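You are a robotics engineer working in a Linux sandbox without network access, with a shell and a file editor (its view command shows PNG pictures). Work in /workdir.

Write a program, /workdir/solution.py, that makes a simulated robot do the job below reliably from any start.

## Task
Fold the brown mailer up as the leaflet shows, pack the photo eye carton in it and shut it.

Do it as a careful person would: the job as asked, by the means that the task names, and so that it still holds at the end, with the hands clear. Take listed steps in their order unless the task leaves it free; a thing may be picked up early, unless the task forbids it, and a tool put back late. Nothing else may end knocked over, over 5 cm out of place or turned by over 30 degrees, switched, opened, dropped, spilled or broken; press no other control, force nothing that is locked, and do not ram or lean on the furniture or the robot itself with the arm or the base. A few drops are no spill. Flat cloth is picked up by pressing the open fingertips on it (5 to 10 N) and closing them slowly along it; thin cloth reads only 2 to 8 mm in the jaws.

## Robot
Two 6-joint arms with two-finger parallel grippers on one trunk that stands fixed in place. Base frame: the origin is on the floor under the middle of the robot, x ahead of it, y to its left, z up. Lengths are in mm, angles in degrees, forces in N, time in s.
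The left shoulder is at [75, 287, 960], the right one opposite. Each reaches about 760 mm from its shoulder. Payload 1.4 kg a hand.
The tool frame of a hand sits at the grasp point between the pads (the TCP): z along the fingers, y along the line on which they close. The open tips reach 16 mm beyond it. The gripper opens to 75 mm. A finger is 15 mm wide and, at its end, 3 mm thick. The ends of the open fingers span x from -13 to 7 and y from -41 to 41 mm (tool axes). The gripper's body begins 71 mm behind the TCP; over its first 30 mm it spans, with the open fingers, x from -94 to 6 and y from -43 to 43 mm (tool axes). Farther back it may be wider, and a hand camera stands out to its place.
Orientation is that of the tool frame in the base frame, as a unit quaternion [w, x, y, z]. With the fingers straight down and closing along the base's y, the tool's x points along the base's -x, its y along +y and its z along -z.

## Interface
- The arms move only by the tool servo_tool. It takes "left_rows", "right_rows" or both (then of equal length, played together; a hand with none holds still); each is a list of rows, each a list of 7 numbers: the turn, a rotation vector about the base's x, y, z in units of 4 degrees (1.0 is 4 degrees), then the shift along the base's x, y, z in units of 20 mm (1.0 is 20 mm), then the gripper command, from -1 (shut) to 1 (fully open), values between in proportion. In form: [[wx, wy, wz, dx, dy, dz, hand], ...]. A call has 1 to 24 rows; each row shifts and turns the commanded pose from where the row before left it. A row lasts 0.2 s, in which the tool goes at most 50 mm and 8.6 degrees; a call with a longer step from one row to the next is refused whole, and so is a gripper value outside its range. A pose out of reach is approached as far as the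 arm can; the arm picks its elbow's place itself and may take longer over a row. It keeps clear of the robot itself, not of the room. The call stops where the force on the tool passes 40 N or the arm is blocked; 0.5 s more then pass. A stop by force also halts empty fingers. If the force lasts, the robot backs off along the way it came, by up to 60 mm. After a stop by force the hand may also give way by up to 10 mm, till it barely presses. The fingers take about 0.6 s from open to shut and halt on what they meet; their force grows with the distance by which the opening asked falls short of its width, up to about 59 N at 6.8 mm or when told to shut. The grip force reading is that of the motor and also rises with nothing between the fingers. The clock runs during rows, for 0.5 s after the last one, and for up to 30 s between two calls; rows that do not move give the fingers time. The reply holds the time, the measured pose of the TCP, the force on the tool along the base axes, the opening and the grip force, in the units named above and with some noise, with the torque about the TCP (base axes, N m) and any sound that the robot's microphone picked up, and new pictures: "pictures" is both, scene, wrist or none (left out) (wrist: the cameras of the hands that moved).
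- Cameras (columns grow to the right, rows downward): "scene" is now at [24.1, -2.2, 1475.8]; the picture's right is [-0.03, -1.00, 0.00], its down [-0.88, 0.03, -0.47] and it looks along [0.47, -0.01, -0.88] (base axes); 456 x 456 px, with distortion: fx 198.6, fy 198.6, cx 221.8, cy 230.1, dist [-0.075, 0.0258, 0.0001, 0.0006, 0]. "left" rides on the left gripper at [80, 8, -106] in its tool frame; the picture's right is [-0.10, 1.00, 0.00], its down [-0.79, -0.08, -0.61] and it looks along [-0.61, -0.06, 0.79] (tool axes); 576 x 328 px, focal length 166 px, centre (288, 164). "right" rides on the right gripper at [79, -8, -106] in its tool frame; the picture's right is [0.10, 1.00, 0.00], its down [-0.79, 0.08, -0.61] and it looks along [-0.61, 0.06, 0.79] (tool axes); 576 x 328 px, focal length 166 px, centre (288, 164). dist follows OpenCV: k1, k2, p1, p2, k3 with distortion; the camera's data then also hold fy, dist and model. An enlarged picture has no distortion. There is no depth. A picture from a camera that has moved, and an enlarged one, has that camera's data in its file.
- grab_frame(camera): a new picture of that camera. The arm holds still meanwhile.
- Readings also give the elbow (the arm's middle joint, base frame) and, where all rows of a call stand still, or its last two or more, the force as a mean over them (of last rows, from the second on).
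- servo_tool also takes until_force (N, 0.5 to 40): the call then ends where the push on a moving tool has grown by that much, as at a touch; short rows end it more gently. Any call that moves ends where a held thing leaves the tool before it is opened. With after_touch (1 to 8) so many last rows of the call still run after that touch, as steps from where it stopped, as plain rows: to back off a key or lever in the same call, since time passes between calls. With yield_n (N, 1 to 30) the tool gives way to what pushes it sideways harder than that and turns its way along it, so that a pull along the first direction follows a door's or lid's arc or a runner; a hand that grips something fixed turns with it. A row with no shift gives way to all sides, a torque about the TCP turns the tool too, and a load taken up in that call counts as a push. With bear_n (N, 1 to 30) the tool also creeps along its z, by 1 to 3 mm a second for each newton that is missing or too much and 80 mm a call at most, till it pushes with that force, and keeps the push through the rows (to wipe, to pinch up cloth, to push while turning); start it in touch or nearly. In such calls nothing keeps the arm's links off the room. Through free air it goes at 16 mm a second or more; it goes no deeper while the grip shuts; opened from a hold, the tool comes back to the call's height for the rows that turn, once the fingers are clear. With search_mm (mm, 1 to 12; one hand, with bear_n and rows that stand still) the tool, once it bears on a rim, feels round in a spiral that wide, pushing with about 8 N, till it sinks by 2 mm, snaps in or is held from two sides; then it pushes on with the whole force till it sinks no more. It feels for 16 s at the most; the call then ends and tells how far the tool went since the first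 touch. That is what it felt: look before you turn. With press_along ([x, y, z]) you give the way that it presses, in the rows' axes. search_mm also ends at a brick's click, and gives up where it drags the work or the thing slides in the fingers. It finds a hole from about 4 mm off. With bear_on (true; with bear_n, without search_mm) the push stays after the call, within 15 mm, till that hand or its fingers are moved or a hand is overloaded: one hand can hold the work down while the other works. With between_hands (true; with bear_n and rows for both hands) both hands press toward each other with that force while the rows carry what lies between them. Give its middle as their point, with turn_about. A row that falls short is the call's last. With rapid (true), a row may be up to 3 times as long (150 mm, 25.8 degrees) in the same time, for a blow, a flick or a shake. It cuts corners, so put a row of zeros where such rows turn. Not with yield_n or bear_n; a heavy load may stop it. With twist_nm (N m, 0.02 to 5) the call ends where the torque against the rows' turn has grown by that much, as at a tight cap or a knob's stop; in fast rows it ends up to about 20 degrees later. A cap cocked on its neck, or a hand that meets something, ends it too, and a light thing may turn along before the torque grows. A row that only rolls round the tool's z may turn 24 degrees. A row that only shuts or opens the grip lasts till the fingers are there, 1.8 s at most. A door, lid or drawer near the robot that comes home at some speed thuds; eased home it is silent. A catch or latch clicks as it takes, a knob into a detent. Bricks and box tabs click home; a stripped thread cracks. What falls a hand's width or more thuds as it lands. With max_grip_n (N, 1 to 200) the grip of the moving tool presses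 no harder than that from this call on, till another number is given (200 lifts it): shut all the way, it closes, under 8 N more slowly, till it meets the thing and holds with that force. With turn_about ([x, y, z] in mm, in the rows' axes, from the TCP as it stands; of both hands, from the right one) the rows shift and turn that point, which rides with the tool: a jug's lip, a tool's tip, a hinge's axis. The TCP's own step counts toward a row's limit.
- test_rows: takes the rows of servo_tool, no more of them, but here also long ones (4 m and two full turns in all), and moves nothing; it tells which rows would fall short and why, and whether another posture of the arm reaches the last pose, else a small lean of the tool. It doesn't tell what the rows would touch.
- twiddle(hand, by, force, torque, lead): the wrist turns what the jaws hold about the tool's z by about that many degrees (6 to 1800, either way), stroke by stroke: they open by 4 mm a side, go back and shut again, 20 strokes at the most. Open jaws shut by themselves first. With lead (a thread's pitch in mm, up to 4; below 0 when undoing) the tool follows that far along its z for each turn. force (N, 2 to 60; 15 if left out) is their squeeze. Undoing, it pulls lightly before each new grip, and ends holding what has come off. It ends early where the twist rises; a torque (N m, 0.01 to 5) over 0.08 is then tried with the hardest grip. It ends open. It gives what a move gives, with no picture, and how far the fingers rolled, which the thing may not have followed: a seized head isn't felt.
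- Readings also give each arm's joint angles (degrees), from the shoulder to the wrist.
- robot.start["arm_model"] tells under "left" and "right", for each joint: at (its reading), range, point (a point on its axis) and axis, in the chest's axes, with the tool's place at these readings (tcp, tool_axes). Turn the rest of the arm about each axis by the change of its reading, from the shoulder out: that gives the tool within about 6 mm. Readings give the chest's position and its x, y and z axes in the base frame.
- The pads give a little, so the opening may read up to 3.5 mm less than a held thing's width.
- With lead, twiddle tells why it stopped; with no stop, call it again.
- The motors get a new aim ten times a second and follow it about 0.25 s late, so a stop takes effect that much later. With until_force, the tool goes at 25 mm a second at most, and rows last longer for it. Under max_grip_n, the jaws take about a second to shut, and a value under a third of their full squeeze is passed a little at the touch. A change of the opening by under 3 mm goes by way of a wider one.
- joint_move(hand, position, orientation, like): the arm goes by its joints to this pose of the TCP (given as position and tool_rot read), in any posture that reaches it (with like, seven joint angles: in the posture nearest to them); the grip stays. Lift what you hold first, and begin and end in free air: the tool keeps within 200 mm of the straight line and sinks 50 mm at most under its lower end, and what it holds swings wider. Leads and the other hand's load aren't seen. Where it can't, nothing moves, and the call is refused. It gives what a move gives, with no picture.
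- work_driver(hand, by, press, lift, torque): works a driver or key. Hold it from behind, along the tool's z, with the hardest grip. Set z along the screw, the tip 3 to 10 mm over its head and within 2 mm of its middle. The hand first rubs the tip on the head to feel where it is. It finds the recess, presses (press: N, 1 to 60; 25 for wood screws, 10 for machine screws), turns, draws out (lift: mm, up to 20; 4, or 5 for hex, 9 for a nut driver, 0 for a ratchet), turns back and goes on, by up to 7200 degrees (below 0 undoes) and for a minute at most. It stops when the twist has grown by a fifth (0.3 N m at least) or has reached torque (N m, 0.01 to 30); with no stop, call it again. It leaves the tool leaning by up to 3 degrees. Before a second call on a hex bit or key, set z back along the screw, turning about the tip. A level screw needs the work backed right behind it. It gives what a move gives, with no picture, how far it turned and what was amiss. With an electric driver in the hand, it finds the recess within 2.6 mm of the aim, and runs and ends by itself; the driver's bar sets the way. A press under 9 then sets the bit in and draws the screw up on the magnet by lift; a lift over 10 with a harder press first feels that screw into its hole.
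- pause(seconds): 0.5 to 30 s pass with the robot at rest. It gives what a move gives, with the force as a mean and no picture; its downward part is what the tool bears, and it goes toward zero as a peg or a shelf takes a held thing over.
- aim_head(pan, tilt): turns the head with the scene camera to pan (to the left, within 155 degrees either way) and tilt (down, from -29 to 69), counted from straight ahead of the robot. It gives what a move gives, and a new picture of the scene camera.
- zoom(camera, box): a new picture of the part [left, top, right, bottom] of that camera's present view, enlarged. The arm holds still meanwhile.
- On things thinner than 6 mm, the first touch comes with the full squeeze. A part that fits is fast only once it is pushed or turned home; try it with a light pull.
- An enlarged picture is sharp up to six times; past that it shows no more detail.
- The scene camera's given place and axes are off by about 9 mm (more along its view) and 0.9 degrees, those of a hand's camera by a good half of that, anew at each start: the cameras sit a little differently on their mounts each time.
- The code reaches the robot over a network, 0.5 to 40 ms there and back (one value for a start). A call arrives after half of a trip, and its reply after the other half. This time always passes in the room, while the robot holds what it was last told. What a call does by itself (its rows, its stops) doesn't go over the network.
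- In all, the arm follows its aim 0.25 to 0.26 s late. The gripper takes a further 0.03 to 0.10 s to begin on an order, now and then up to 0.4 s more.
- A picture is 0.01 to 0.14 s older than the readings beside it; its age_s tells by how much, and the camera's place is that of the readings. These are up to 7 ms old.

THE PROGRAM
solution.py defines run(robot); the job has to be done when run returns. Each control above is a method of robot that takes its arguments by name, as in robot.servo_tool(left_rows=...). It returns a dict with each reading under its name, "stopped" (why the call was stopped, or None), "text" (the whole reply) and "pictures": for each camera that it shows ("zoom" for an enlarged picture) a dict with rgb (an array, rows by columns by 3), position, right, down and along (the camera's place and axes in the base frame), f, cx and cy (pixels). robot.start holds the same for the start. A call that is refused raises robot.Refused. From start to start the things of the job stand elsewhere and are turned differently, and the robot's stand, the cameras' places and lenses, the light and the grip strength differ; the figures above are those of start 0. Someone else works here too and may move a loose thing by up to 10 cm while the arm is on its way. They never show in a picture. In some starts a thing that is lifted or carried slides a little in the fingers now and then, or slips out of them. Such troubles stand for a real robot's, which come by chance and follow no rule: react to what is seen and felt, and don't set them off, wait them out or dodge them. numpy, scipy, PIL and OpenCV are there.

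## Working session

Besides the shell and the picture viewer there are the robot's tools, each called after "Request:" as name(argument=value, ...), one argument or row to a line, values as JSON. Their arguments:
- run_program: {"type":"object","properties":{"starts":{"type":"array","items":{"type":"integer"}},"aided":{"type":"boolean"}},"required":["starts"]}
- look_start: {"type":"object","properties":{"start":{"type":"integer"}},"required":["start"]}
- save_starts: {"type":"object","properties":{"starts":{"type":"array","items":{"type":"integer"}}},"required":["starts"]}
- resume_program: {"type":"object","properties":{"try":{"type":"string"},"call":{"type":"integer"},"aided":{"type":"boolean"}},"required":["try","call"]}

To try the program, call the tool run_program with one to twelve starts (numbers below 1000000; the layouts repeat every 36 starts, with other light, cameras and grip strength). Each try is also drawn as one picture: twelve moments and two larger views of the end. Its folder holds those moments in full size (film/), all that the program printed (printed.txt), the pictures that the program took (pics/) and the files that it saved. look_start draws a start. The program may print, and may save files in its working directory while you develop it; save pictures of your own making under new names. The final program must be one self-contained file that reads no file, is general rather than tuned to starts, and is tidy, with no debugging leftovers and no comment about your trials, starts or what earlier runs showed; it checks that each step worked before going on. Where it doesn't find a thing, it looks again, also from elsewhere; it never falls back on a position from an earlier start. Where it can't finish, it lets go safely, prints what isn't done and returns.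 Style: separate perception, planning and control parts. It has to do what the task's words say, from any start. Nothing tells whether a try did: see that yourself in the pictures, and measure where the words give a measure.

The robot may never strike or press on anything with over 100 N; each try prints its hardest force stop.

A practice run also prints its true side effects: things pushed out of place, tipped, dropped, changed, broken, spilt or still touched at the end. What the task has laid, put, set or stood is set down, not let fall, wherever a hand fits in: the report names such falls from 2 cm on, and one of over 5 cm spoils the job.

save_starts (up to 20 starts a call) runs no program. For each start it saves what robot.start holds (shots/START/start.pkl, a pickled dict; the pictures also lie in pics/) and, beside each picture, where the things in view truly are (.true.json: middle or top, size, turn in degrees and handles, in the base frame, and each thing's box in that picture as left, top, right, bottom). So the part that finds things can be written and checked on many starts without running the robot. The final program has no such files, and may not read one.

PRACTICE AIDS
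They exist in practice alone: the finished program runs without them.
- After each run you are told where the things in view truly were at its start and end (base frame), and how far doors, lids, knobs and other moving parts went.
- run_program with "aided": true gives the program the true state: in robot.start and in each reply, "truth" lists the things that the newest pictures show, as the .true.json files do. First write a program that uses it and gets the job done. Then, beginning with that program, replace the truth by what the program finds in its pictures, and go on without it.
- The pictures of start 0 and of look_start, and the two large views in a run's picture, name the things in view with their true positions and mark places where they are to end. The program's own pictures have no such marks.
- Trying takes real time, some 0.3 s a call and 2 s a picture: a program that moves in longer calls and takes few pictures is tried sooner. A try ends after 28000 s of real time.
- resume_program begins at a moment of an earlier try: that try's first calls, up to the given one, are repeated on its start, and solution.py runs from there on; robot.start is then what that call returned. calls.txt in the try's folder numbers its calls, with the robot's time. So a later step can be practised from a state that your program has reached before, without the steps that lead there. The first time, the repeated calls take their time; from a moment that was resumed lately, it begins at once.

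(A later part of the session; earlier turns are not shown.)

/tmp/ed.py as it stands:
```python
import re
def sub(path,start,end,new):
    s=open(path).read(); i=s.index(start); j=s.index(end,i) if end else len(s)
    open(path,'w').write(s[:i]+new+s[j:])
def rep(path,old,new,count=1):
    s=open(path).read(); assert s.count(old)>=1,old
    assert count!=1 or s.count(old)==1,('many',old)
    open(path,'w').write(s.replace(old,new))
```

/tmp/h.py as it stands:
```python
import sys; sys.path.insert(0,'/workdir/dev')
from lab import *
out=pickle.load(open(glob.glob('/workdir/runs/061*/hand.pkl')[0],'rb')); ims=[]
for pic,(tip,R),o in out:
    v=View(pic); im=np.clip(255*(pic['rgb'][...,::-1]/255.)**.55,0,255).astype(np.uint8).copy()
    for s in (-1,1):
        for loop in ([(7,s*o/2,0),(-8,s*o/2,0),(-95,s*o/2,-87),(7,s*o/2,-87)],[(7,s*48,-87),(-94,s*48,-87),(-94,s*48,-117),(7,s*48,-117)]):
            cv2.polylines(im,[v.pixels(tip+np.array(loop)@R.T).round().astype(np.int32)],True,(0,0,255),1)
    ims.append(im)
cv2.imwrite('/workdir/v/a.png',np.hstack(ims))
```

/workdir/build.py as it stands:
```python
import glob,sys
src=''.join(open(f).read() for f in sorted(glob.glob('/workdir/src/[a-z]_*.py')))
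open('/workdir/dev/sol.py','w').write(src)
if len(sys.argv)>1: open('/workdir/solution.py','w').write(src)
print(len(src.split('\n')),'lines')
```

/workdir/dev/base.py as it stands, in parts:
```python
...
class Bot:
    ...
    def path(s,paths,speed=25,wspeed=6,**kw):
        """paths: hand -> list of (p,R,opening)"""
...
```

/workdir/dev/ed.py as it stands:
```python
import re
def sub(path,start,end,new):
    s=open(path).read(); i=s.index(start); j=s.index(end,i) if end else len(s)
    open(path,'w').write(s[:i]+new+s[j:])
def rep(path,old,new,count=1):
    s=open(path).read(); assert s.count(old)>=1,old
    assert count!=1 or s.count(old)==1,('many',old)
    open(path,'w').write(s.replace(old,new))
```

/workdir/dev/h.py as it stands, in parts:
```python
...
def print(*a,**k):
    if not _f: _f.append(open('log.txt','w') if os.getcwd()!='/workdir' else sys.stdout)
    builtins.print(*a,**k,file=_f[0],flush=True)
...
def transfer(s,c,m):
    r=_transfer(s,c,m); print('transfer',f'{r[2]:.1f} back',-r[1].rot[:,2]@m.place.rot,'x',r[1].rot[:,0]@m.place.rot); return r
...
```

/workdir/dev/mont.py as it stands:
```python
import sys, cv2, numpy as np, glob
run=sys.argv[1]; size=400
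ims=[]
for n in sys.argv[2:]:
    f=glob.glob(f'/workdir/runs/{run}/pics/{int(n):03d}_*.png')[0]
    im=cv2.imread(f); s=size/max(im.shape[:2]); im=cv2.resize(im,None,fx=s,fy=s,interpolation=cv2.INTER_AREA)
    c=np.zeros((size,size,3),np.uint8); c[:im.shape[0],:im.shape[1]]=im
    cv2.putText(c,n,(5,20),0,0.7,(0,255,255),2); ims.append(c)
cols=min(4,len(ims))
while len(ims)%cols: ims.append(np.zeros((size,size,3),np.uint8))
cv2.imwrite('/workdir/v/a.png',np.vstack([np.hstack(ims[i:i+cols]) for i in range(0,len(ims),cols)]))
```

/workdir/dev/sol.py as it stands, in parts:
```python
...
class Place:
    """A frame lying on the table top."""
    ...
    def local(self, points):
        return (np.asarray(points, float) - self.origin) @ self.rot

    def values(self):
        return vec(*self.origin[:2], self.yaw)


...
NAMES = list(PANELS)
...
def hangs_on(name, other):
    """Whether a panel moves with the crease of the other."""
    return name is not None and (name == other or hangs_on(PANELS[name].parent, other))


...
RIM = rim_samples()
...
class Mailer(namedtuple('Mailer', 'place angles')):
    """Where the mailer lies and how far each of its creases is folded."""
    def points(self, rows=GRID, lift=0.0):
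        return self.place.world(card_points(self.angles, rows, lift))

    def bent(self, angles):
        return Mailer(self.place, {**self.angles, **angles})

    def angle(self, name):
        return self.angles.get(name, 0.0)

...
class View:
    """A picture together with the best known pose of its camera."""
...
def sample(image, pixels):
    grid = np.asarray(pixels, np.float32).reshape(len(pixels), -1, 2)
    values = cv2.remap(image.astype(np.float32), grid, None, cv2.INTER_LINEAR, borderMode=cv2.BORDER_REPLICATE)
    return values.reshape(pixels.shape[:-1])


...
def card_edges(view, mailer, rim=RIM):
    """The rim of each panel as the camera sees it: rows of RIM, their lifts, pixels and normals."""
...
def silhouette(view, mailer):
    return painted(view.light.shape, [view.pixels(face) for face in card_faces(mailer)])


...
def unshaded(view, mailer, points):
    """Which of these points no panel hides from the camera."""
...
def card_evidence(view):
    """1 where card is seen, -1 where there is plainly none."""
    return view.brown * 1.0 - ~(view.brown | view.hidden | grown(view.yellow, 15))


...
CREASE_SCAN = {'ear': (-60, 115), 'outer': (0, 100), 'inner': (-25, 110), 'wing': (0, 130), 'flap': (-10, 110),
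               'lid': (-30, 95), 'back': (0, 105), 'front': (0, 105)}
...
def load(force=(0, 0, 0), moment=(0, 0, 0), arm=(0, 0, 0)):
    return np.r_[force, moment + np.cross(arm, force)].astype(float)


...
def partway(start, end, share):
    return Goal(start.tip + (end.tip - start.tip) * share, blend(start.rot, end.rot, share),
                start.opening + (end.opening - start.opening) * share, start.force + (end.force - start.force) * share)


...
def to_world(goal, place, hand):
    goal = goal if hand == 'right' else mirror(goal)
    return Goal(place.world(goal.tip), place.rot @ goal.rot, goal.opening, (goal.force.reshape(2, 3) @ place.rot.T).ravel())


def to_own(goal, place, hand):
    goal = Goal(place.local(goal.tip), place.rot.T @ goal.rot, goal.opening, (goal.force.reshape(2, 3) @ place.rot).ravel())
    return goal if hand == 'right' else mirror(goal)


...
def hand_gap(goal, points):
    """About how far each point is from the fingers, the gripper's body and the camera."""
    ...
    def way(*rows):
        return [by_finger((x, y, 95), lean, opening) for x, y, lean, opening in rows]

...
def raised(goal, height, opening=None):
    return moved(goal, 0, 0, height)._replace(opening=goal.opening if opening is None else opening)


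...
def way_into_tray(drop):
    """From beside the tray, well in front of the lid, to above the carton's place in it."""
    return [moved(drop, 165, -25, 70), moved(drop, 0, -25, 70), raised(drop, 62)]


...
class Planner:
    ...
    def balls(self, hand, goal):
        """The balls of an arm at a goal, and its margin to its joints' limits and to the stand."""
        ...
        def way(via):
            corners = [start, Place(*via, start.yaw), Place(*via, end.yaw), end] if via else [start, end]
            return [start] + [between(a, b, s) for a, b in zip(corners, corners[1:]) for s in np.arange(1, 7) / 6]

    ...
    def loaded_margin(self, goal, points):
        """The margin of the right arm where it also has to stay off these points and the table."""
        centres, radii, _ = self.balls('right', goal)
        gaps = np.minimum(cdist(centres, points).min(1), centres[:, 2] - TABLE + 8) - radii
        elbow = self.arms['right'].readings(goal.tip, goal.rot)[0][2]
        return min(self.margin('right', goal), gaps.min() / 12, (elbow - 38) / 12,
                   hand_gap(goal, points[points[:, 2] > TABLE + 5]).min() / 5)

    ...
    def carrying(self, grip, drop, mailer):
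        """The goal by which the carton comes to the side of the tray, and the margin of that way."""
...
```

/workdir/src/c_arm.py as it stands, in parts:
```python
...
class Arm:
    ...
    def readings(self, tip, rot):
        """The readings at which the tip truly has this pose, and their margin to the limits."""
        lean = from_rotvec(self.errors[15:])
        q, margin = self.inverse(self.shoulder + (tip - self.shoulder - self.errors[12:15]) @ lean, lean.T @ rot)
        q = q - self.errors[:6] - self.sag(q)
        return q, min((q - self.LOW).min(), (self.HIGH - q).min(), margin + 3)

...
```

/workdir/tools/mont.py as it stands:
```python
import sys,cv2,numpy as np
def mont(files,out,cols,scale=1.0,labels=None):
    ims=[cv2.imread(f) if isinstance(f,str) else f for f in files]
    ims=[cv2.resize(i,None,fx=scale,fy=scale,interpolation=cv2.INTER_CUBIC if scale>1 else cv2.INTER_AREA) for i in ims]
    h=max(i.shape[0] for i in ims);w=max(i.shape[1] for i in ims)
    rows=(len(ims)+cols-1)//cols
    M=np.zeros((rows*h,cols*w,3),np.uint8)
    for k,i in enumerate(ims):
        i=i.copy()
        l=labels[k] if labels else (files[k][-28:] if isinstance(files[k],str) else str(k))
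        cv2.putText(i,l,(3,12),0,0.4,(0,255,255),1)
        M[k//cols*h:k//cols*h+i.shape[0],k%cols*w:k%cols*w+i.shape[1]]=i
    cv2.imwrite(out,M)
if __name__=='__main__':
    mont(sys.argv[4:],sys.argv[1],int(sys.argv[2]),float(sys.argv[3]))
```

```bash
cd /workdir && python3 dev/mont.py 135_start129 370 373 383 394 && cp v/a.png v/b.png && python3 dev/mont.py 135_start58 352 361 411 421 && python3 -c "
import cv2,numpy as np
cv2.imwrite('v/a.png',np.vstack([cv2.imread('v/b.png'),cv2.imread('v/a.png')]))" && cat > dev/tpack.py <<'EOF'
import sys; sys.path.insert(0,'/workdir/dev')
from h import *
for run,n,c in (('135_start129',290,(511,-88,104)),('135_start58',285,(513,-89,112))):
    j=pickle.load(open(f'/workdir/runs/{run}/state{n}.pkl','rb'))[0]
    L=[]
    f=open(f'/workdir/runs/{run}/looks.pkl','rb')
    try:
        while 1: L.append(pickle.load(f))
    except EOFError: pass
    e=[l for l in L if l['step']=='pack'][1]['est']; m=Mailer(Place(*e[0]),e[1]); P=j.planner
    carton=j.carton._replace(place=Place(*c))
    grip,drop,mg=P.transfer(carton,m); via,room=P.carrying(grip,drop,m)
    print(run,m.place.values(),'grip',m.place.local(grip.tip),'x',grip.rot[:,0]@m.place.rot,'via',m.place.local(via.tip),mg,room)
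    own=to_own(drop,m.place,'right'); way=[raised(grip,35),via]+[to_world(g,m.place,'right') for g in way_into_tray(own)]
    card=m.points()
    for a,b in zip(way,way[1:]):
        for s in (0.25,0.5,0.75,1):
            g=partway(a,b,s); c_,r_,mm=P.balls('right',g); q,lim=P.arms['right'].readings(g.tip,g.rot)
            print('  ',m.place.local(g.tip).round(),'q',q.round(),f'lim{lim:.0f} m{mm:.1f} ball{(cdist(c_,card).min(1)-r_).min():.0f} hand{hand_gap(g,card).min():.0f} load{P.loaded_margin(g,card):.1f}')
EOF
python3 dev/tpack.py; sed -n 325,353p runs/135_start129/calls.txt | tr '\n' ';' | sed 's/ s servo_tool//g'; cat src/c_arm.py
```

```text
transfer 0.8 back [-0.  -0.2  1. ] x [ 1. -0. -0.]
135_start129 [372.3  65.  -90.1] grip [152.7 139.    8. ] x [-1.  -0.2  0. ] via [252.  141.3  55.6] 0.8 -0.3832627837930751
   [178. 140.  46.] q [17. 65. 46. 67. 92. 54.] lim18 m1.5 ball-5 hand2 load-0.4
   [202. 140.  49.] q [18. 65. 47. 64. 94. 13.] lim19 m1.6 ball58 hand44 load0.8
   [227. 141.  52.] q [ 19.  56.  63.  53.  94. -28.] lim35 m2.9 ball66 hand45 load2.1
   [252. 141.  56.] q [ 18.  46.  82.  42.  92. -70.] lim46 m3.8 ball43 hand17 load3.3
   [233. 100.  63.] q [ 22.  39.  93.  39.  92. -66.] lim49 m4.1 ball11 hand13 load0.9
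   [214.  59.  71.] q [ 27.  33. 101.  37.  93. -61.] lim51 m4.3 ball3 hand13 load0.2
   [196.  18.  78.] q [ 33.  27. 108.  36.  94. -56.] lim52 m4.4 ball12 hand6 load1.0
   [177. -24.  86.] q [ 39.  22. 114.  36.  94. -49.] lim52 m4.3 ball50 hand41 load4.1
   [136. -24.  86.] q [ 44.  28. 106.  39.  95. -44.] lim49 m4.1 ball47 hand41 load3.9
   [ 94. -24.  86.] q [ 48.  33.  96.  43.  95. -40.] lim45 m3.7 ball37 hand25 load3.1
   [ 53. -24.  86.] q [ 52.  40.  85.  48.  96. -37.] lim40 m3.3 ball46 hand25 load3.3
   [ 12. -24.  86.] q [ 55.  48.  71.  55.  96. -34.] lim33 m2.8 ball46 hand25 load2.8
   [ 12. -17.  84.] q [ 54.  49.  70.  55.  96. -34.] lim33 m2.8 ball40 hand22 load2.7
   [ 12. -11.  82.] q [ 54.  50.  68.  55.  96. -35.] lim33 m2.7 ball33 hand25 load2.5
   [12. -5. 80.] q [ 53.  51.  67.  56.  96. -35.] lim32 m2.7 ball27 hand22 load2.2
   [12.  1. 78.] q [ 52.  52.  65.  56.  96. -36.] lim32 m2.7 ball21 hand16 load1.7
transfer 0.5 back [ 0.4 -0.1  0.9] x [ 0.9  0.  -0.4]
135_start58 [379.1  67.5 -89. ] grip [158.9 131.1   8. ] x [ 0.9  0.3 -0.4] via [252.  141.   54.2] 0.5163476455984976 1.246774025972422
   [182. 134.  46.] q [ 18.  57.  62.  59.  67. -92.] lim26 m2.2 ball22 hand26 load1.9
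   [205. 136.  49.] q [ 15.  53.  70.  53.  67. -89.] lim29 m2.4 ball40 hand35 load2.4
   [229. 138.  51.] q [ 13.  50.  76.  48.  67. -86.] lim32 m2.7 ball59 hand47 load2.7
   [252. 141.  54.] q [ 10.  47.  81.  44.  68. -83.] lim35 m2.9 ball78 hand57 load2.9
   [233. 100.  62.] q [ 13.  38.  94.  37.  68. -80.] lim38 m3.2 ball55 hand53 load3.2
   [214.  58.  69.] q [ 17.  31. 105.  32.  69. -76.] lim42 m3.5 ball44 hand54 load3.5
   [196.  17.  77.] q [ 22.  23. 115.  28.  70. -71.] lim47 m4.0 ball42 hand41 load3.5
   [177. -24.  84.] q [ 28.  16. 123.  25.  72. -65.] lim52 m4.3 ball66 hand52 load4.3
   [136. -24.  84.] q [ 34.  20. 118.  24.  73. -58.] lim57 m4.7 ball51 hand44 load4.3
   [ 94. -24.  84.] q [ 40.  24. 112.  25.  75. -53.] lim63 m5.2 ball38 hand25 load3.2
   [ 53. -24.  84.] q [ 44.  29. 105.  26.  77. -48.] lim62 m5.2 ball46 hand18 load3.7
   [ 12. -24.  84.] q [ 48.  34.  96.  28.  78. -44.] lim60 m5.0 ball46 hand18 load3.6
   [ 12. -18.  82.] q [ 48.  35.  95.  29.  78. -45.] lim59 m4.9 ball40 hand16 load3.1
   [ 12. -12.  80.] q [ 47.  36.  94.  29.  78. -46.] lim59 m4.9 ball34 hand20 load2.8
   [12. -5. 78.] q [ 47.  37.  93.  29.  78. -46.] lim59 m4.9 ball27 hand16 load2.3
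   [12.  1. 76.] q [ 46.  38.  91.  30.  77. -47.] lim58 m4.8 ball21 hand11 load1.7
325 578.5 s zoom;326 578.7 s zoom;327 583.4;328 584.1;329 584.2 s grab_frame;330 585.5;331 586.2;332 587.0;333 587.7;334 589.2;335 590.7;336 596.3;337 598.2;338 598.3 s zoom;339 604.0;340 605.1;341 605.9;342 606.6;343 607.4;344 608.9;345 610.3;346 611.6;347 615.9;348 619.3;349 619.3 s zoom;350 621.0 s zoom;351 621.2 s zoom;352 621.6 s zoom;353 622.9 s zoom;

# ---------------------------------------------------------------------------- model: the arms
# An arm's pose is that of its tip: the point midway between the ends of its fingers.

TIP = vec(0, 0, 16)
NO_FORCE = np.zeros(6)
Sighting = namedtuple('Sighting', 'joints lead mount position rot weight')


class Arm:
    """Kinematics of one arm, and the errors between what its motors read and where it truly is."""
    LOW = vec(-148, -88, 2, -88, 2, -118)
    HIGH = vec(173, 118, 175, 88, 178, 118)
    LINKS = np.array([[20, 0, 0], [0, 0, 264], [-60, 0, 245], [0, 0, 74], [0, 0, 0], [44, 0, 182.3]])
    CENTRES = np.array([[0, 0, 0], [0, 0, 132], [-54, 0, 122], [0, 0, 55], [0, 0, 35], [0, 0, 90]])
    MASSES = vec(0.15, 1.47, 0.98, 0.47, 0.4, 0.8)
    STIFFNESS = vec(80, 80, 80, 10, 10, 10)            # N m per radian
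    FRICTION = vec(0.37, 0.47, 0.4, 0.62, 0.65, 0.62)  # lead of the command that starts an unloaded joint
    BINDING = vec(0.086, 0.086, 0.086, 0.38, 0.38, 0.38)  # and its growth for each N m of load
    SAG = vec(0, 0.039, 0.084, 0.254, 0.579, 0)        # degrees per N m of weight
    PLAY = vec(0.175, 0.071, 0.031, 0.05, 0.104, 0.062)
    # Balls that cover the arm: link, middle in the link's frame, radius.
    BALLS = np.array([
        (1, 0, 0, 130, 45), (1, 0, 0, 200, 45), (2, 0, 0, 0, 60), (2, -55, 0, 40, 52), (2, -60, 0, 100, 42),
        (2, -60, 0, 150, 40), (2, -60, 0, 200, 38), (2, -60, 0, 245, 38), (3, -42, 0, 28, 34), (3, -45, 0, 74, 33),
        (3, -72, 0, 74, 37), (4, 0, 0, -12, 35), (4, 0, 0, 25, 32), (4, 0, 0, 55, 33),
        *[(5, x, y, 95, 26) for x in (-30, 0, 30) for y in (-27, 27)], (5, 12, 0, 130, 32), (5, 36, 0, 160, 16),
        (5, 55, 0, 45, 12), (5, 90, 0, 50, 12), (5, 128, 0, 55, 31)])
    # Unknown at the start: joint offsets, camera shift and turn, shoulder shift and turn.
    USUAL = vec(*[0] * 16, -0.75, 0)
    SPREAD = vec(0.5, 0.5, 0.5, 2.5, 2, 1.5, 4, 4, 4, 0.5, 0.5, 0.5, 16, 14, 8, 0.3, 0.4, 1)

    def __init__(self, hand, shoulder):
        self.sign, self.shoulder = SIGN[hand], np.asarray(shoulder, float)
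        self.errors, self.sightings = self.USUAL.copy(), []

    def links(self, q):
        """Each joint's point and axis and each link's orientation, then the tip."""
        s, point, rot = self.sign, self.shoulder, np.eye(3)
        points, spins, rots = [], [], []
        for axis, angle, link in zip((s * EZ, EY, EY, EY, s * EX, s * EZ), q - vec(0, 0, 0, 0, 90, 0),
                                     self.LINKS):
            points.append(point)
            spins.append(rot @ axis)
            rot = rot @ turn(axis, angle)
            rots.append(rot)
            point = point + rot @ link
        return np.array(points), np.array(spins), np.array(rots), point

    def forward(self, q):
        _, _, rots, tip = self.links(q)
        return tip, rots[-1]

    def spheres(self, q):
        points, _, rots, _ = self.links(q)
        link = self.BALLS[:, 0]
        return points[link] + np.einsum('kij,kj->ki', rots[link], self.BALLS[:, 1:4]), self.BALLS[:, 4]

    def inverse(self, tip, rot):
        """Joint angles for a pose, and how far they are from the nearest limit."""
        wrist = tip - rot @ self.LINKS[5] - self.shoulder
        heading = bearing(wrist)
        r = turn(EZ, -heading) @ rot
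        pitch = (bearing((r[2, 2], r[0, 2])) + 60) % 360 - 60
        out, up = np.hypot(*wrist[:2]) - 20 - 74 * sin(pitch), wrist[2] - 74 * cos(pitch)
        upper, lower, span = 264, np.hypot(60, 245), np.hypot(out, up)
        bend = np.degrees(np.arccos(np.clip((span**2 - upper**2 - lower**2) / (2 * upper * lower), -1, 1)))
        shoulder = bearing((up, out)) - bearing((upper + lower * cos(bend), lower * sin(bend)))
        elbow = bend + bearing((245, 60))
        q = vec(self.sign * heading, shoulder, elbow, pitch - shoulder - elbow,
                90 - self.sign * np.degrees(np.arcsin(np.clip(r[1, 2], -1, 1))),
                self.sign * bearing((r[1, 1], r[1, 0])))
        return q, min((q - self.LOW).min(), (self.HIGH - q).min(), 0.7 * (upper + lower - span))

    def weight(self, q):
        """The torque of the arm's weight about each joint."""
        points, spins, rots, _ = self.links(q)
        centres = points + np.einsum('kij,kj->ki', rots, self.CENTRES)
        mass = np.cumsum(self.MASSES[::-1])[::-1, None]
        moment = np.cumsum((self.MASSES[:, None] * centres)[::-1], 0)[::-1] - mass * points
        return (np.cross(moment, -0.00981 * EZ) * spins).sum(1)

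    def sag(self, q):
        return self.SAG * self.weight(q)

    def levers(self, q):
        """The tip's shift for a radian of each joint."""
        points, spins, _, tip = self.links(q)
        return np.cross(spins, tip - points)

    def torques(self, q, load):
        """The joint torques in N m at which the tip gives out this force and this moment in N mm."""
        points, spins, _, tip = self.links(q)
        return (np.cross(spins, tip - points) @ load[:3] + spins @ load[3:]) / 1000

    def give(self, q, load):
        """The lead of the command over the joints that makes the tip give out this load."""
        return np.degrees(self.torques(q, load) / self.STIFFNESS)

    def friction(self, q, load=NO_FORCE):
        return self.FRICTION + self.BINDING * np.abs(self.weight(q) - self.torques(q, load))

    def bearable(self, q, load):
        """The load, scaled down till the lead that it takes does not count as a blocked arm."""
        if np.linalg.norm(load[:3]) < 12:
            return load
        (tip0, rot0), (tip1, rot1) = self.forward(q), self.forward(q + self.give(q, load))
        return load * min(1, 88 / np.linalg.norm(tip1 - tip0), 13 / np.linalg.norm(to_rotvec(rot1 @ rot0.T)))

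    def true_pose(self, q, lead, errors=None):
        """Where the tip truly is at these readings; lead is the command less the reading."""
        errors = self.errors if errors is None else errors
        tip, rot = self.forward(q + errors[:6] + self.sag(q) - self.PLAY * np.clip(lead / self.friction(q), -1, 1))
        lean = from_rotvec(errors[15:])
        return self.shoulder + errors[12:15] + lean @ (tip - self.shoulder), lean @ rot

    def readings(self, tip, rot):
        """The readings at which the tip truly has this pose, and their margin to the limits."""
        lean = from_rotvec(self.errors[15:])
        q, margin = self.inverse(self.shoulder + (tip - self.shoulder - self.errors[12:15]) @ lean, lean.T @ rot)
        q = q - self.errors[:6] - self.sag(q)
        return q, min((q - self.LOW).min(), (self.HIGH - q).min(), margin + 3)

    def camera_pose(self, q, lead, mount, errors=None):
        errors = self.errors if errors is None else errors
        tip, rot = self.true_pose(q, lead, errors)
        return tip + rot @ (mount[0] + errors[6:9]), rot @ from_rotvec(errors[9:12]) @ mount[1]

    def learn(self, sightings):
        """Fit the errors to measured poses of the hand's camera."""
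        def misfit(errors):
            rows = [(errors - self.USUAL) / self.SPREAD]
            for seen in sightings:
                position, rot = self.camera_pose(seen.joints, seen.lead, seen.mount, errors)
                rows.append(seen.weight @ np.r_[position - seen.position, to_rotvec(rot @ seen.rot.T)])
            return np.concatenate(rows)

        self.errors = least_squares(misfit, self.errors, x_scale=self.SPREAD, max_nfev=4).x
```

View /workdir/v/a.png

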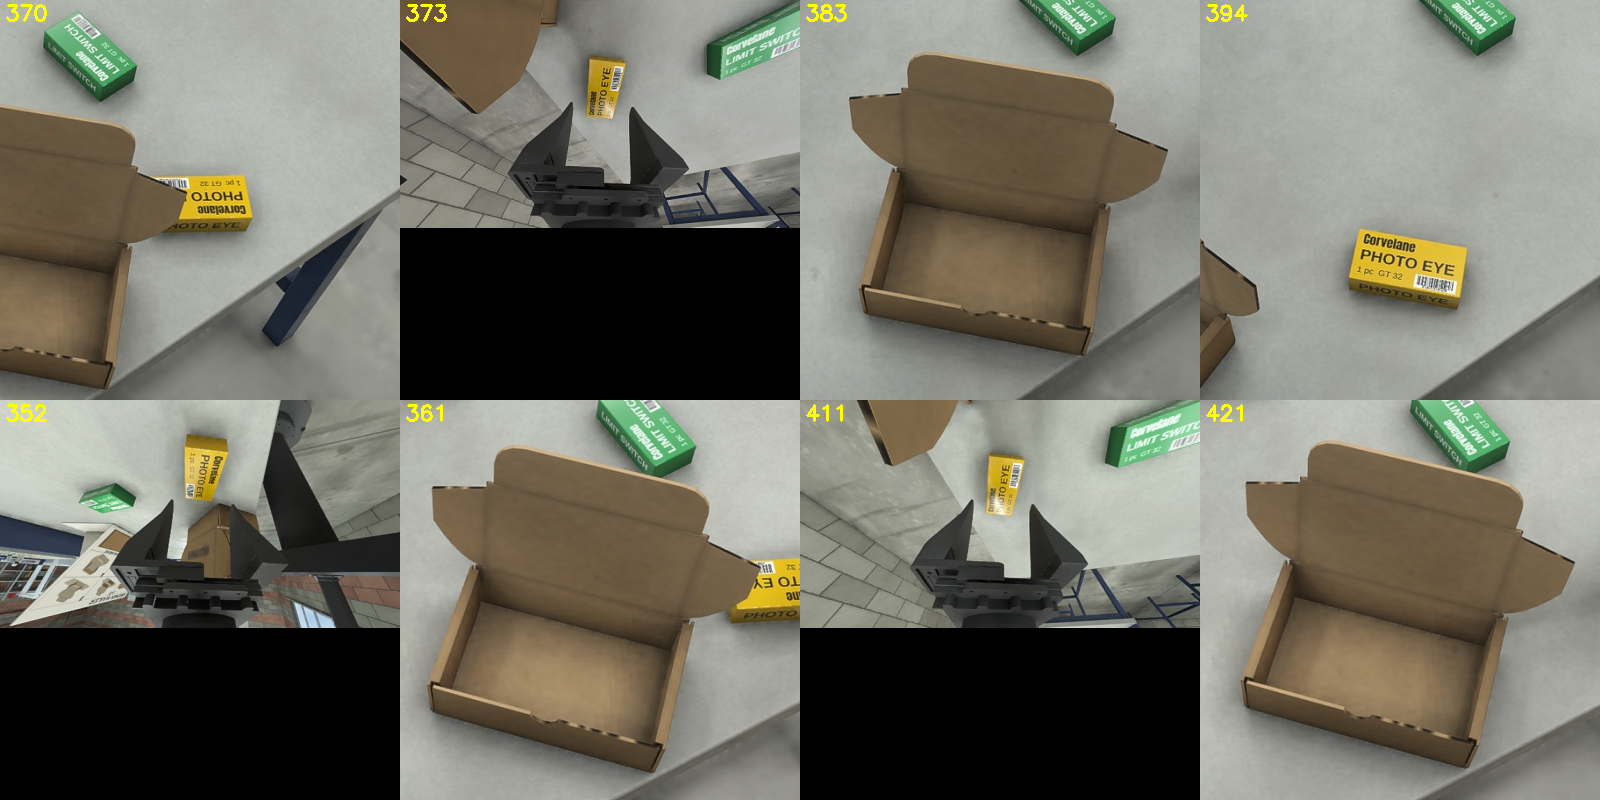

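```bash
cd /workdir && python3 - <<'EOF'
import cv2,glob,numpy as np
ims=[]
for s in (54,55,82,56,21,57,20,24):
    f=sorted(glob.glob(f'runs/135_start{s}/pics/*_zoom.png'))[-1]; im=cv2.resize(cv2.imread(f),(400,400)); cv2.putText(im,str(s),(5,20),0,0.7,(0,255,255),2); ims.append(im)
cv2.imwrite('v/a.png',np.vstack([np.hstack(ims[:4]),np.hstack(ims[4:])]))
EOF
sed -n '1,/^def find_edge/p' src/d_see.py
```

```text
# -------------------------------------------------------------------------------- perception

class View:
    """A picture together with the best known pose of its camera."""

    def __init__(self, picture):
        self.rgb = picture['rgb']
        self.position = np.array(picture['position'], float)
        self.rot = axes(picture['along'], np.array(picture['right'], float))
        self.focal = vec(picture['f'], picture.get('fy') or picture['f'])
        self.centre = vec(picture['cx'], picture['cy']) - 0.5
        self.dist = picture.get('dist')
        self.colours()

    def colours(self):
        """Balance the colours on the grey of the table, then mark card, cartons and gripper."""
        smooth = cv2.GaussianBlur(self.rgb.astype(np.float32), (0, 0), 0.7)
        light = smooth.mean(2)
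        warmth = (smooth[..., 0] + 8) / (smooth[..., 2] + 8)
        bright = (light > 0.6 * np.percentile(light, 97)) & (smooth[..., 1] < 1.35 * smooth[..., 0])
        coolest = np.percentile(warmth[bright], 8)
        grey = np.median(smooth[bright & (warmth < 1.12 * coolest) & (warmth > 0.95 * coolest)], 0)
        tint = smooth / grey
        red, green, blue = tint.transpose(2, 0, 1)
        self.light, self.chroma = tint.mean(2), red - blue
        self.strength = self.chroma / (red + 0.05)
        hue = (green - blue) / np.maximum(self.chroma, 1e-3)
        self.yellow = shrunk((self.strength > 0.42) & (hue > 0.68) & (hue < 1.15), 2)
        pale = shrunk((self.strength > 0.1) & (hue > 0.62) & (self.light > 0.85), 2)
        self.glaring_yellow = ndimage.binary_propagation(self.yellow, mask=self.yellow | pale)
        self.green = shrunk((green - red > 0.18 * green) & (green > blue) & (self.light > 0.2), 2)
        self.brown = ((self.strength > 0.15) & (self.strength < 0.72) & (hue > 0.25) & (hue < 0.95)
                      & (self.light > 0.12) & ~grown(self.yellow, 5))
        dark = (self.light < 0.56) & (self.strength < 0.15)
        self.hidden = shrunk(dark, 5) & grown(shrunk(dark & (self.light < 0.34), 4) | shrunk(dark, 25), 25)

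    def hide(self, centres, radii):
        """Mark what lies behind these balls as hidden."""
        mask = self.hidden.astype(np.uint8)
        for pixel, depth, radius in zip(self.pixels(centres), self.depth(centres), radii):
            cv2.circle(mask, tuple(map(int, pixel)), int(self.focal[0] * radius / max(depth, 50)), 1, -1)
        self.hidden = (mask > 0) & ~shrunk(self.brown, 5)

    def nudge(self, change):
        self.position = self.position + change[:3]
        self.rot = from_rotvec(change[3:]) @ self.rot

    def depth(self, points):
        return (points - self.position) @ self.rot[:, 2]

    def pixels(self, points, change=None):
        position, rot = self.position, self.rot
        if change is not None:
            position, rot = position + change[:3], from_rotvec(change[3:]) @ rot
        seen = (np.asarray(points, float) - position) @ rot
        flat = seen[..., :2] / np.maximum(seen[..., 2:], 1.0)
        if self.dist is not None:
            r2 = np.minimum((flat**2).sum(-1, keepdims=True), 4.0)
            flat = flat * (1 + self.dist[0] * r2 + self.dist[1] * r2**2)
        return self.centre + self.focal * flat

    def cast(self, points, height=TABLE):
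        """Where the lines of sight through these points reach this height."""
        rays = points - self.position
        return self.position + rays * (height - self.position[2]) / rays[..., 2:]

    def ground(self, pixels, height=TABLE):
        flat = (pixels - self.centre) / self.focal
        return self.cast(self.position + np.c_[flat, np.ones(len(flat))] @ self.rot.T, height)

    def inside(self, pixels, border=3):
        return ((pixels >= border) & (pixels < vec(*self.light.shape[::-1]) - 1 - border)).all(-1)


def shrunk(mask, size):
    """The mask without its specks and hairs."""
    return cv2.morphologyEx(mask.astype(np.uint8), cv2.MORPH_OPEN, np.ones((size, size), np.uint8)) > 0


def grown(mask, size):
    return cv2.dilate(mask.astype(np.uint8), cv2.getStructuringElement(cv2.MORPH_ELLIPSE, (size, size))) > 0


def sample(image, pixels):
    grid = np.asarray(pixels, np.float32).reshape(len(pixels), -1, 2)
    values = cv2.remap(image.astype(np.float32), grid, None, cv2.INTER_LINEAR, borderMode=cv2.BORDER_REPLICATE)
    return values.reshape(pixels.shape[:-1])


def painted(shape, polygons):
    mask = np.zeros(shape, np.uint8)
    for polygon in polygons:
        cv2.fillPoly(mask, [np.round(16 * np.clip(polygon, -9e3, 9e3)).astype(np.int32)], 1, shift=4)
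    return mask > 0


def peak(response, steps, reach):
    """Offset and height of the best response in each row, favouring the near ones."""
    best = np.argmax(response * (1 - 0.5 * (steps / reach) ** 2), 1).clip(1, len(steps) - 2)
    before, at, after = (response[np.arange(len(best)), best + k] for k in (-1, 0, 1))
    fine = np.clip(0.5 * (before - after) / np.minimum(before - 2 * at + after, -1e-6), -1, 1)
    return steps[best] + (steps[1] - steps[0]) * fine, at


def robust_step(misfit, values, centre, spread, scale, share):
    """One reweighted Gauss-Newton step; gives the new values and their information matrix."""
    residual = misfit(values)
    slope = np.array([(misfit(values + 0.01 * e) - residual) / 0.01 for e in np.eye(len(values))]).T
    weight = share / (1 + (residual / scale) ** 2) ** 2 / scale**2
    information = slope.T @ (weight[:, None] * slope) + np.diag(spread**-2.0)
    pull = slope.T @ (weight * residual) + (values - centre) / spread**2
    return values - np.linalg.solve(information, pull), information


def lines_across(pixels, normals, reach):
    steps = np.arange(-reach - 1, reach + 1.01, 0.5)
    return steps[2:-2], pixels[:, None] + steps[:, None] * normals[:, None]


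def card_ends(view, pixels, normals, reach):
    """How far along each normal the card ends, and whether it is seen to end at all."""
    steps, line = lines_across(pixels, normals, reach)
    chroma = sample(view.chroma, line)
    drop, line = chroma[:, :-4] - chroma[:, 4:], line[:, 2:-2]
    drop[sample(view.hidden | view.brown, line + 3 * normals[:, None]) > 0.1] = 0
    drop[sample(view.brown, line - 2 * normals[:, None]) < 0.5] = 0
    offset, height = peak(drop, steps, reach)
    return offset, view.inside(pixels) & (height > 0.04) & (sample(view.hidden, pixels) < 0.5)


def shade_ends(view, pixels, normals, reach):
    """The same for the rim of a panel that is seen against more card."""
    steps, line = lines_across(pixels, normals, reach)
    shade = sample(np.log(view.light + 0.05), line)
    drop = shade[:, :-4] - shade[:, 4:]
    drop = np.maximum(drop, -0.5 * drop)
    drop[sample(grown(~grown(view.brown, 5) | view.yellow, 9), line[:, 2:-2]) > 0.1] = 0
    offset, height = peak(np.minimum(drop, 0.3 + 0.05 * drop), steps, reach)
    return offset, height > 0.1


def locate_camera(view, place, spread):
    """Correct a view's pose by the outline of the flat blank; gives the change and its covariance."""
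    rim = RIM[RIM[:, 5] < 0]
    points = place.world(np.c_[rim[:, 1:3], np.full(len(rim), 2 * HALF)])
    outward = np.c_[rim[:, 3:5], np.zeros(len(rim))] @ place.rot.T
    change = np.zeros(6)
    for reach in (30, 24, 16, 10, 6, 4, 2.5, 2, 2)[0 if spread[3] > 2 else 4:]:
        pixels = view.pixels(points, change)
        along = unit(view.pixels(points + 0.5 * np.cross(EZ, outward), change) - pixels)
        normals = view.pixels(points + 0.5 * outward, change) - pixels
        normals = unit(normals - along * (normals * along).sum(1, keepdims=True))
        offset, found = card_ends(view, pixels, normals, reach)
        found &= view.depth(points) > 30
        if found.sum() < 40:
            return None

        def misfit(values):
            return ((view.pixels(points, values) - pixels) * normals).sum(1)[found] - offset[found]

        for _ in range(3):
            change, information = robust_step(misfit, change, 0, spread, reach / 4, 0.25 if reach < 5 else 0.05)
    if (np.abs(misfit(change)) < 0.7).sum() < 110:
        return None
    view.nudge(change)
    return change, np.linalg.inv(information)


def card_faces(mailer):
    """The outlines of both faces of all panels, in the base frame."""
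    poses = panel_poses(mailer.angles)
    return [mailer.place.world(np.c_[panel.outline, np.full(len(panel.outline), lift)] @ poses[name][0].T
                               + poses[name][1]) for name, panel in PANELS.items() for lift in (-HALF, HALF)]


def search_mailer(view, mailer, reach, turns, cell=4.0):
    """The place within reach at which the mailer's shadow from the camera fits the brown best."""
    half, wide = 72, 72 + int(reach / cell)
    steps = np.arange(-wide, wide + 1) * cell
    chart = np.stack([*np.meshgrid(steps, steps), np.zeros((len(steps),) * 2)], -1) + mailer.place.origin
    pixels = view.pixels(chart)
    brown = sample(view.brown, pixels) * view.inside(pixels)
    plain = sample(~(view.brown | view.hidden | grown(view.yellow, 15)), pixels) * view.inside(pixels)
    best = -np.inf, mailer.place
    for yaw in mailer.place.yaw + turns:
        trial = mailer._replace(place=Place(*mailer.place.origin[:2], yaw))
        shadow = painted((2 * half + 1,) * 2, [(view.cast(face) - trial.place.origin)[:, :2] / cell + half
                                               for face in card_faces(trial)])
        score = cv2.matchTemplate((brown - plain).astype(np.float32), shadow.astype(np.float32), cv2.TM_CCORR)
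        _, top, _, (column, row) = cv2.minMaxLoc(score)
        if top > best[0]:
            best = top, Place(*chart[row + half, column + half, :2], yaw)
    return mailer._replace(place=best[1])


def card_edges(view, mailer, rim=RIM):
    """The rim of each panel as the camera sees it: rows of RIM, their lifts, pixels and normals."""
    middle = view.pixels(mailer.points(rim))
    along = unit(view.pixels(mailer.points(rim[:, :3] + rim[:, [5, 4, 3]] * vec(0, -0.5, 0.5))) - middle)
    normals = along[:, ::-1] * vec(1, -1)
    outward = view.pixels(mailer.points(rim[:, :3] + rim[:, [5, 3, 4]] * vec(0, 1, 1))) - middle
    normals *= np.where((outward * normals).sum(1) < 0, -1, 1)[:, None]
    lifts = np.where(((view.pixels(mailer.points(rim, HALF)) - middle) * normals).sum(1) < 0, -HALF, HALF)
    pixels = view.pixels(mailer.points(rim, lifts))
    seen = view.inside(pixels) & (sample(view.hidden, pixels) < 0.5)
    return rim[seen], lifts[seen], pixels[seen], normals[seen]


def silhouette(view, mailer):
    return painted(view.light.shape, [view.pixels(face) for face in card_faces(mailer)])


def fit_mailer(view, mailer, spreads):
    """Refine the place and the named angles by the edges; gives the mailer and the share of its outline that fits."""
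    names = list(spreads)
    start = np.r_[mailer.place.values(), [mailer.angles.get(name, 0) for name in names]]
    values, spread = start, vec(8, 8, 5, *spreads.values())

    def posed(values):
        return Mailer(Place(*values[:3]), {**mailer.angles, **dict(zip(names, values[3:]))})

    for reach in (36, 26, 18, 12, 7, 4, 2.5):
        trial = posed(values)
        rows, lifts, pixels, normals = card_edges(view, trial)
        if len(rows) < 20:
            return mailer, 0.0
        outer = sample(silhouette(view, trial), pixels + 1.8 * normals) < 0.3
        inner = ~outer & (rows[:, 5] < 0) & unshaded(view, trial, trial.points(rows, lifts))
        (offset, found), (inner_offset, inner_found) = (ends(view, pixels, normals, reach) for ends in (card_ends, shade_ends))
        offset, found = np.where(outer, offset, inner_offset), outer & found | inner & inner_found

        def misfit(values):
            shift = view.pixels(posed(values).points(rows[found], lifts[found])) - pixels[found]
            return (shift * normals[found]).sum(1) - offset[found]

        for _ in range(2):
            values, _ = robust_step(misfit, values, start, spread, reach / 3, np.where(outer, 0.15, 0.05)[found])
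    return posed(values), (np.abs(misfit(values)) < 1.5)[outer[found]].sum() / max(outer.sum(), 30)


def unshaded(view, mailer, points):
    """Which of these points no panel hides from the camera."""
    eye, points, seen = mailer.place.local(view.position), mailer.place.local(points), np.ones(len(points), bool)
    for index, (rot, shift) in enumerate(panel_poses(mailer.angles).values()):
        start, ends = (eye - shift) @ rot, (points - shift) @ rot
        share = start[2] / (start[2] - ends[:, 2] + 1e-9)
        cells = np.clip(start[:2] + share[:, None] * (ends - start)[:, :2] + 280, 0, 559).astype(int)
        seen &= (share < 0) | (share > 0.998) | (PANEL_CHART[cells[:, 1], cells[:, 0]] != index)
    return seen


PANEL_CHART = sum((index + 1) * ndimage.binary_erosion(painted((560, 560), [np.array(panel.outline) + 280]))
                  for index, panel in enumerate(PANELS.values())) - 1


def card_evidence(view):
    """1 where card is seen, -1 where there is plainly none."""
    return view.brown * 1.0 - ~(view.brown | view.hidden | grown(view.yellow, 15))


def scan_crease(view, mailer, name):
    """The mailer with one crease at the angle at which the outline and the shading of the card fit best."""
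    evidence, shade = card_evidence(view), np.log(cv2.GaussianBlur(view.light, (0, 0), 1.2) + 0.05)
    moving = [index for index, other in enumerate(NAMES) if hangs_on(other, name)]

    def merit(trial):
        rows, lifts, pixels, normals = card_edges(view, trial, RIM[np.isin(RIM[:, 0], moving)])
        area = evidence[silhouette(view, trial)].sum()
        if len(rows) == 0:
            return area
        seen = unshaded(view, trial, trial.points(rows, lifts))
        step = np.abs(sample(shade, pixels + 2.5 * normals) - sample(shade, pixels - 2.5 * normals))
        return area + 24 * (np.minimum(step / 0.15, 1) - 0.45)[seen].sum()

    return max((mailer.bent({name: angle}) for angle in np.arange(*CREASE_SCAN[name.split()[-1]], 5.0)), key=merit)


CREASE_SCAN = {'ear': (-60, 115), 'outer': (0, 100), 'inner': (-25, 110), 'wing': (0, 130), 'flap': (-10, 110),
               'lid': (-30, 95), 'back': (0, 105), 'front': (0, 105)}


def measure_mailer(view, mailer, changed, doubtful):
    """Scan the doubtful creases and fit the whole; gives the mailer and how well it fits, 1 at best."""
    spreads = {name: 8.0 if name in (*changed, *doubtful) else 2.5
               for name in ('back', 'lid', 'front', *mailer.angles, *doubtful)}
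    for again in (False, True):
        scanned = mailer
        for name in doubtful:
            scanned = scan_crease(view, scanned, name)
        if again and all(abs(scanned.angle(name) - mailer.angle(name)) < 5 for name in doubtful):
            break
        mailer, share = fit_mailer(view, scanned, spreads)
    cover = silhouette(view, mailer)
    wrong = shrunk(card_evidence(view) * np.where(cover, -1, 1) > 0, 5) & grown(cover, 45)
    return mailer, share - 4 * wrong.sum() / max(cover.sum(), 1)


def table_chart(view, middle, normal, across, along):
    """Points of the table in rows across a normal, and their pixels."""
    points = middle + across[:, None, None] * normal + along[:, None] * np.cross(normal, EZ)
    return points, view.pixels(points)


def find_edge(view, place):
```

View /workdir/v/a.png

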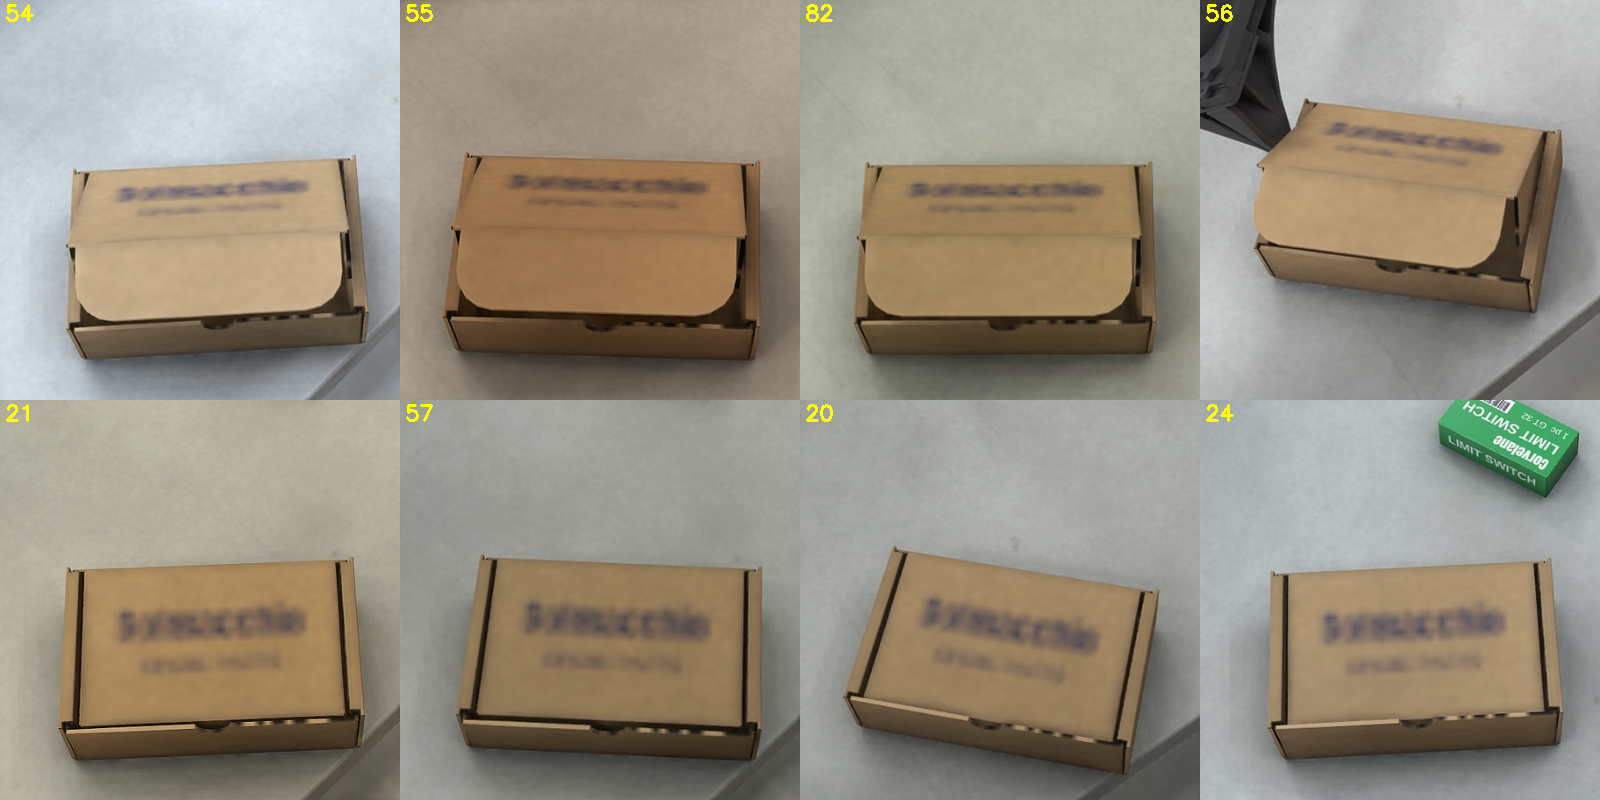

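```bash
cd /workdir && cat dev/lk.py | head -30 && python3 - <<'EOF'
import sys; sys.path.insert(0,'dev')
from ed import *
D='src/d_see.py'
sub(D,"def scan_crease(view, mailer, name):","CREASE_SCAN = {",'''def best_shape(view, name, shapes):
    """Of shapes that differ from one crease outward, the one that fits the outline and the shading best."""
    evidence, shade = card_evidence(view), np.log(cv2.GaussianBlur(view.light, (0, 0), 1.2) + 0.05)
    moving = [index for index, other in enumerate(NAMES) if hangs_on(other, name)]

    def merit(trial):
        rows, lifts, pixels, normals = card_edges(view, trial, RIM[np.isin(RIM[:, 0], moving)])
        area = evidence[silhouette(view, trial)].sum()
        if len(rows) == 0:
            return area
        seen = unshaded(view, trial, trial.points(rows, lifts))
        step = np.abs(sample(shade, pixels + 2.5 * normals) - sample(shade, pixels - 2.5 * normals))
        return area + 24 * (np.minimum(step / 0.15, 1) - 0.45)[seen].sum()

    best_shape.merit = merit
    return max(shapes, key=merit)


def scan_crease(view, mailer, name):
    angles = np.arange(*CREASE_SCAN[name.split()[-1]], 5.0)
    return best_shape(view, name, [mailer.bent({name: angle}) for angle in angles])


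''')
EOF
python3 build.py; cat > dev/tlid.py <<'EOF'
import sys,glob,pickle,time; sys.path.insert(0,'/workdir/dev')
from sol import *
def looks(run):
    f=open(run+'/looks.pkl','rb')
    try:
        while 1: yield pickle.load(f)
    except EOFError: pass
def mk(l):
    v=View({**l['pic'],'rgb':cv2.imdecode(l['pic']['rgb'],1)}); v.position,v.rot=l['position'],l['rot']; v.hidden=np.unpackbits(l['hidden'])[:v.light.size].reshape(v.light.shape)>0; return v
if __name__=='__main__':
  for run in sorted(glob.glob('/workdir/runs/13[2-9]_start*')):
    try: L=[l for l in looks(run) if l['who']=='shut_lid']
    except Exception as e: continue
    for l in L:
        v=mk(l); m=Mailer(Place(*l['est'][0]),l['est'][1]); t=time.time()
        op=best_shape(v,'lid',[m.bent({'lid':a,'flap':f}) for a in range(40,66,3) for f in range(26,66,5)]); me=best_shape.merit
        sh=max([m.bent({'lid':a,'flap':90}) for a in (86,88,90,92)],key=me)
        mid=max([m.bent({'lid':a,'flap':95}) for a in range(66,84,3)],key=me)
        print(run[14:],l['true'][1].get('lid'),l['true'][1].get('flap'),'open',op.angle('lid'),op.angle('flap'),'d',round(me(op)-me(sh)),'mid',round(me(mid)-me(sh)),f'{time.time()-t:.1f}s')
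EOF
python3 dev/tlid.py
```

```text
"""offline access to saved looks"""
import sys,pickle,glob
sys.path.insert(0,'/workdir/dev')
import sol
from sol import *
from h import AB
def loadlooks(pattern):
    out=[]
    for f in sorted(glob.glob(f'/workdir/runs/{pattern}/looks.pkl')):
        with open(f,'rb') as fh:
            while True:
                try: d=pickle.load(fh)
                except EOFError: break
                d['run']=f.split('/')[-2]; out.append(d)
    return out
def view_of(d):
    pic={**d['pic'],'rgb':cv2.imdecode(d['pic']['rgb'],1)}
    v=View(pic); v.position=d['position']; v.rot=d['rot']
    old=np.unpackbits(d['hidden'])[:v.light.size].reshape(v.light.shape)>0
    v.hidden=old&~(shrunk((v.light<0.56)&(v.strength<0.15),5)&~v.hidden) if d['run']<'112' else old
    return v
def mk(t): return Mailer(Place(*t[0]),dict(t[1]))
def draw(v,m,img=None,col=(255,0,0),k=1):
    img=cv2.resize(v.rgb,None,fx=k,fy=k,interpolation=cv2.INTER_CUBIC) if img is None else img
    for face in card_faces(m)[::2]:
        cv2.polylines(img,[np.round(((v.pixels(face)+0.5)*k-0.5)*16).astype(np.int32)],True,col,1,cv2.LINE_AA,4)
    return img
def save(imgs,path,cols=3):
    h=max(i.shape[0] for i in imgs); w=max(i.shape[1] for i in imgs)
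    rows=(len(imgs)+cols-1)//cols; out=np.zeros((rows*h,cols*w,3),np.uint8)
2371 lines
133_start40 90.9 88.6 open 64 51 d -1330 mid -1293 0.6s
133_start41 None None open 64 31 d -1095 mid -1128 0.6s
133_start47 None None open 49 56 d -1289 mid -1342 0.4s
133_start49 90.9 88.6 open 64 26 d -1537 mid -1521 0.4s
133_start51 90.9 88.6 open 58 26 d -1677 mid -1664 0.4s
133_start72 None None open 64 51 d -974 mid -1331 0.5s
133_start75 None None open 64 51 d -876 mid -1310 0.5s
133_start79 None None open 52 61 d -705 mid -1042 0.5s
133_start80 None None open 61 51 d -1491 mid -1447 0.4s
133_start82 None None open 58 26 d -1001 mid -1164 0.4s
133_start86 None None open 52 56 d -1105 mid -1322 0.4s
133_start89 90.9 88.5 open 64 51 d -1543 mid -1621 0.4s
135_start20 90.9 88.6 open 61 61 d -1829 mid -1301 0.6s
135_start21 None None open 52 61 d -1097 mid -1429 0.4s
135_start24 None None open 52 56 d -863 mid -1538 0.4s
135_start54 None 44.7 open 52 31 d 557 mid -997 0.4s
135_start55 None None open 52 31 d 94 mid -1127 0.4s
135_start56 51.3 47.9 open 52 31 d 1163 mid -1442 0.4s
135_start57 None None open 58 26 d -1211 mid -1406 0.4s
135_start82 None 47.7 open 52 31 d 36 mid -1153 0.6s
135_start93 None None open 52 56 d -1015 mid -1112 0.4s
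```

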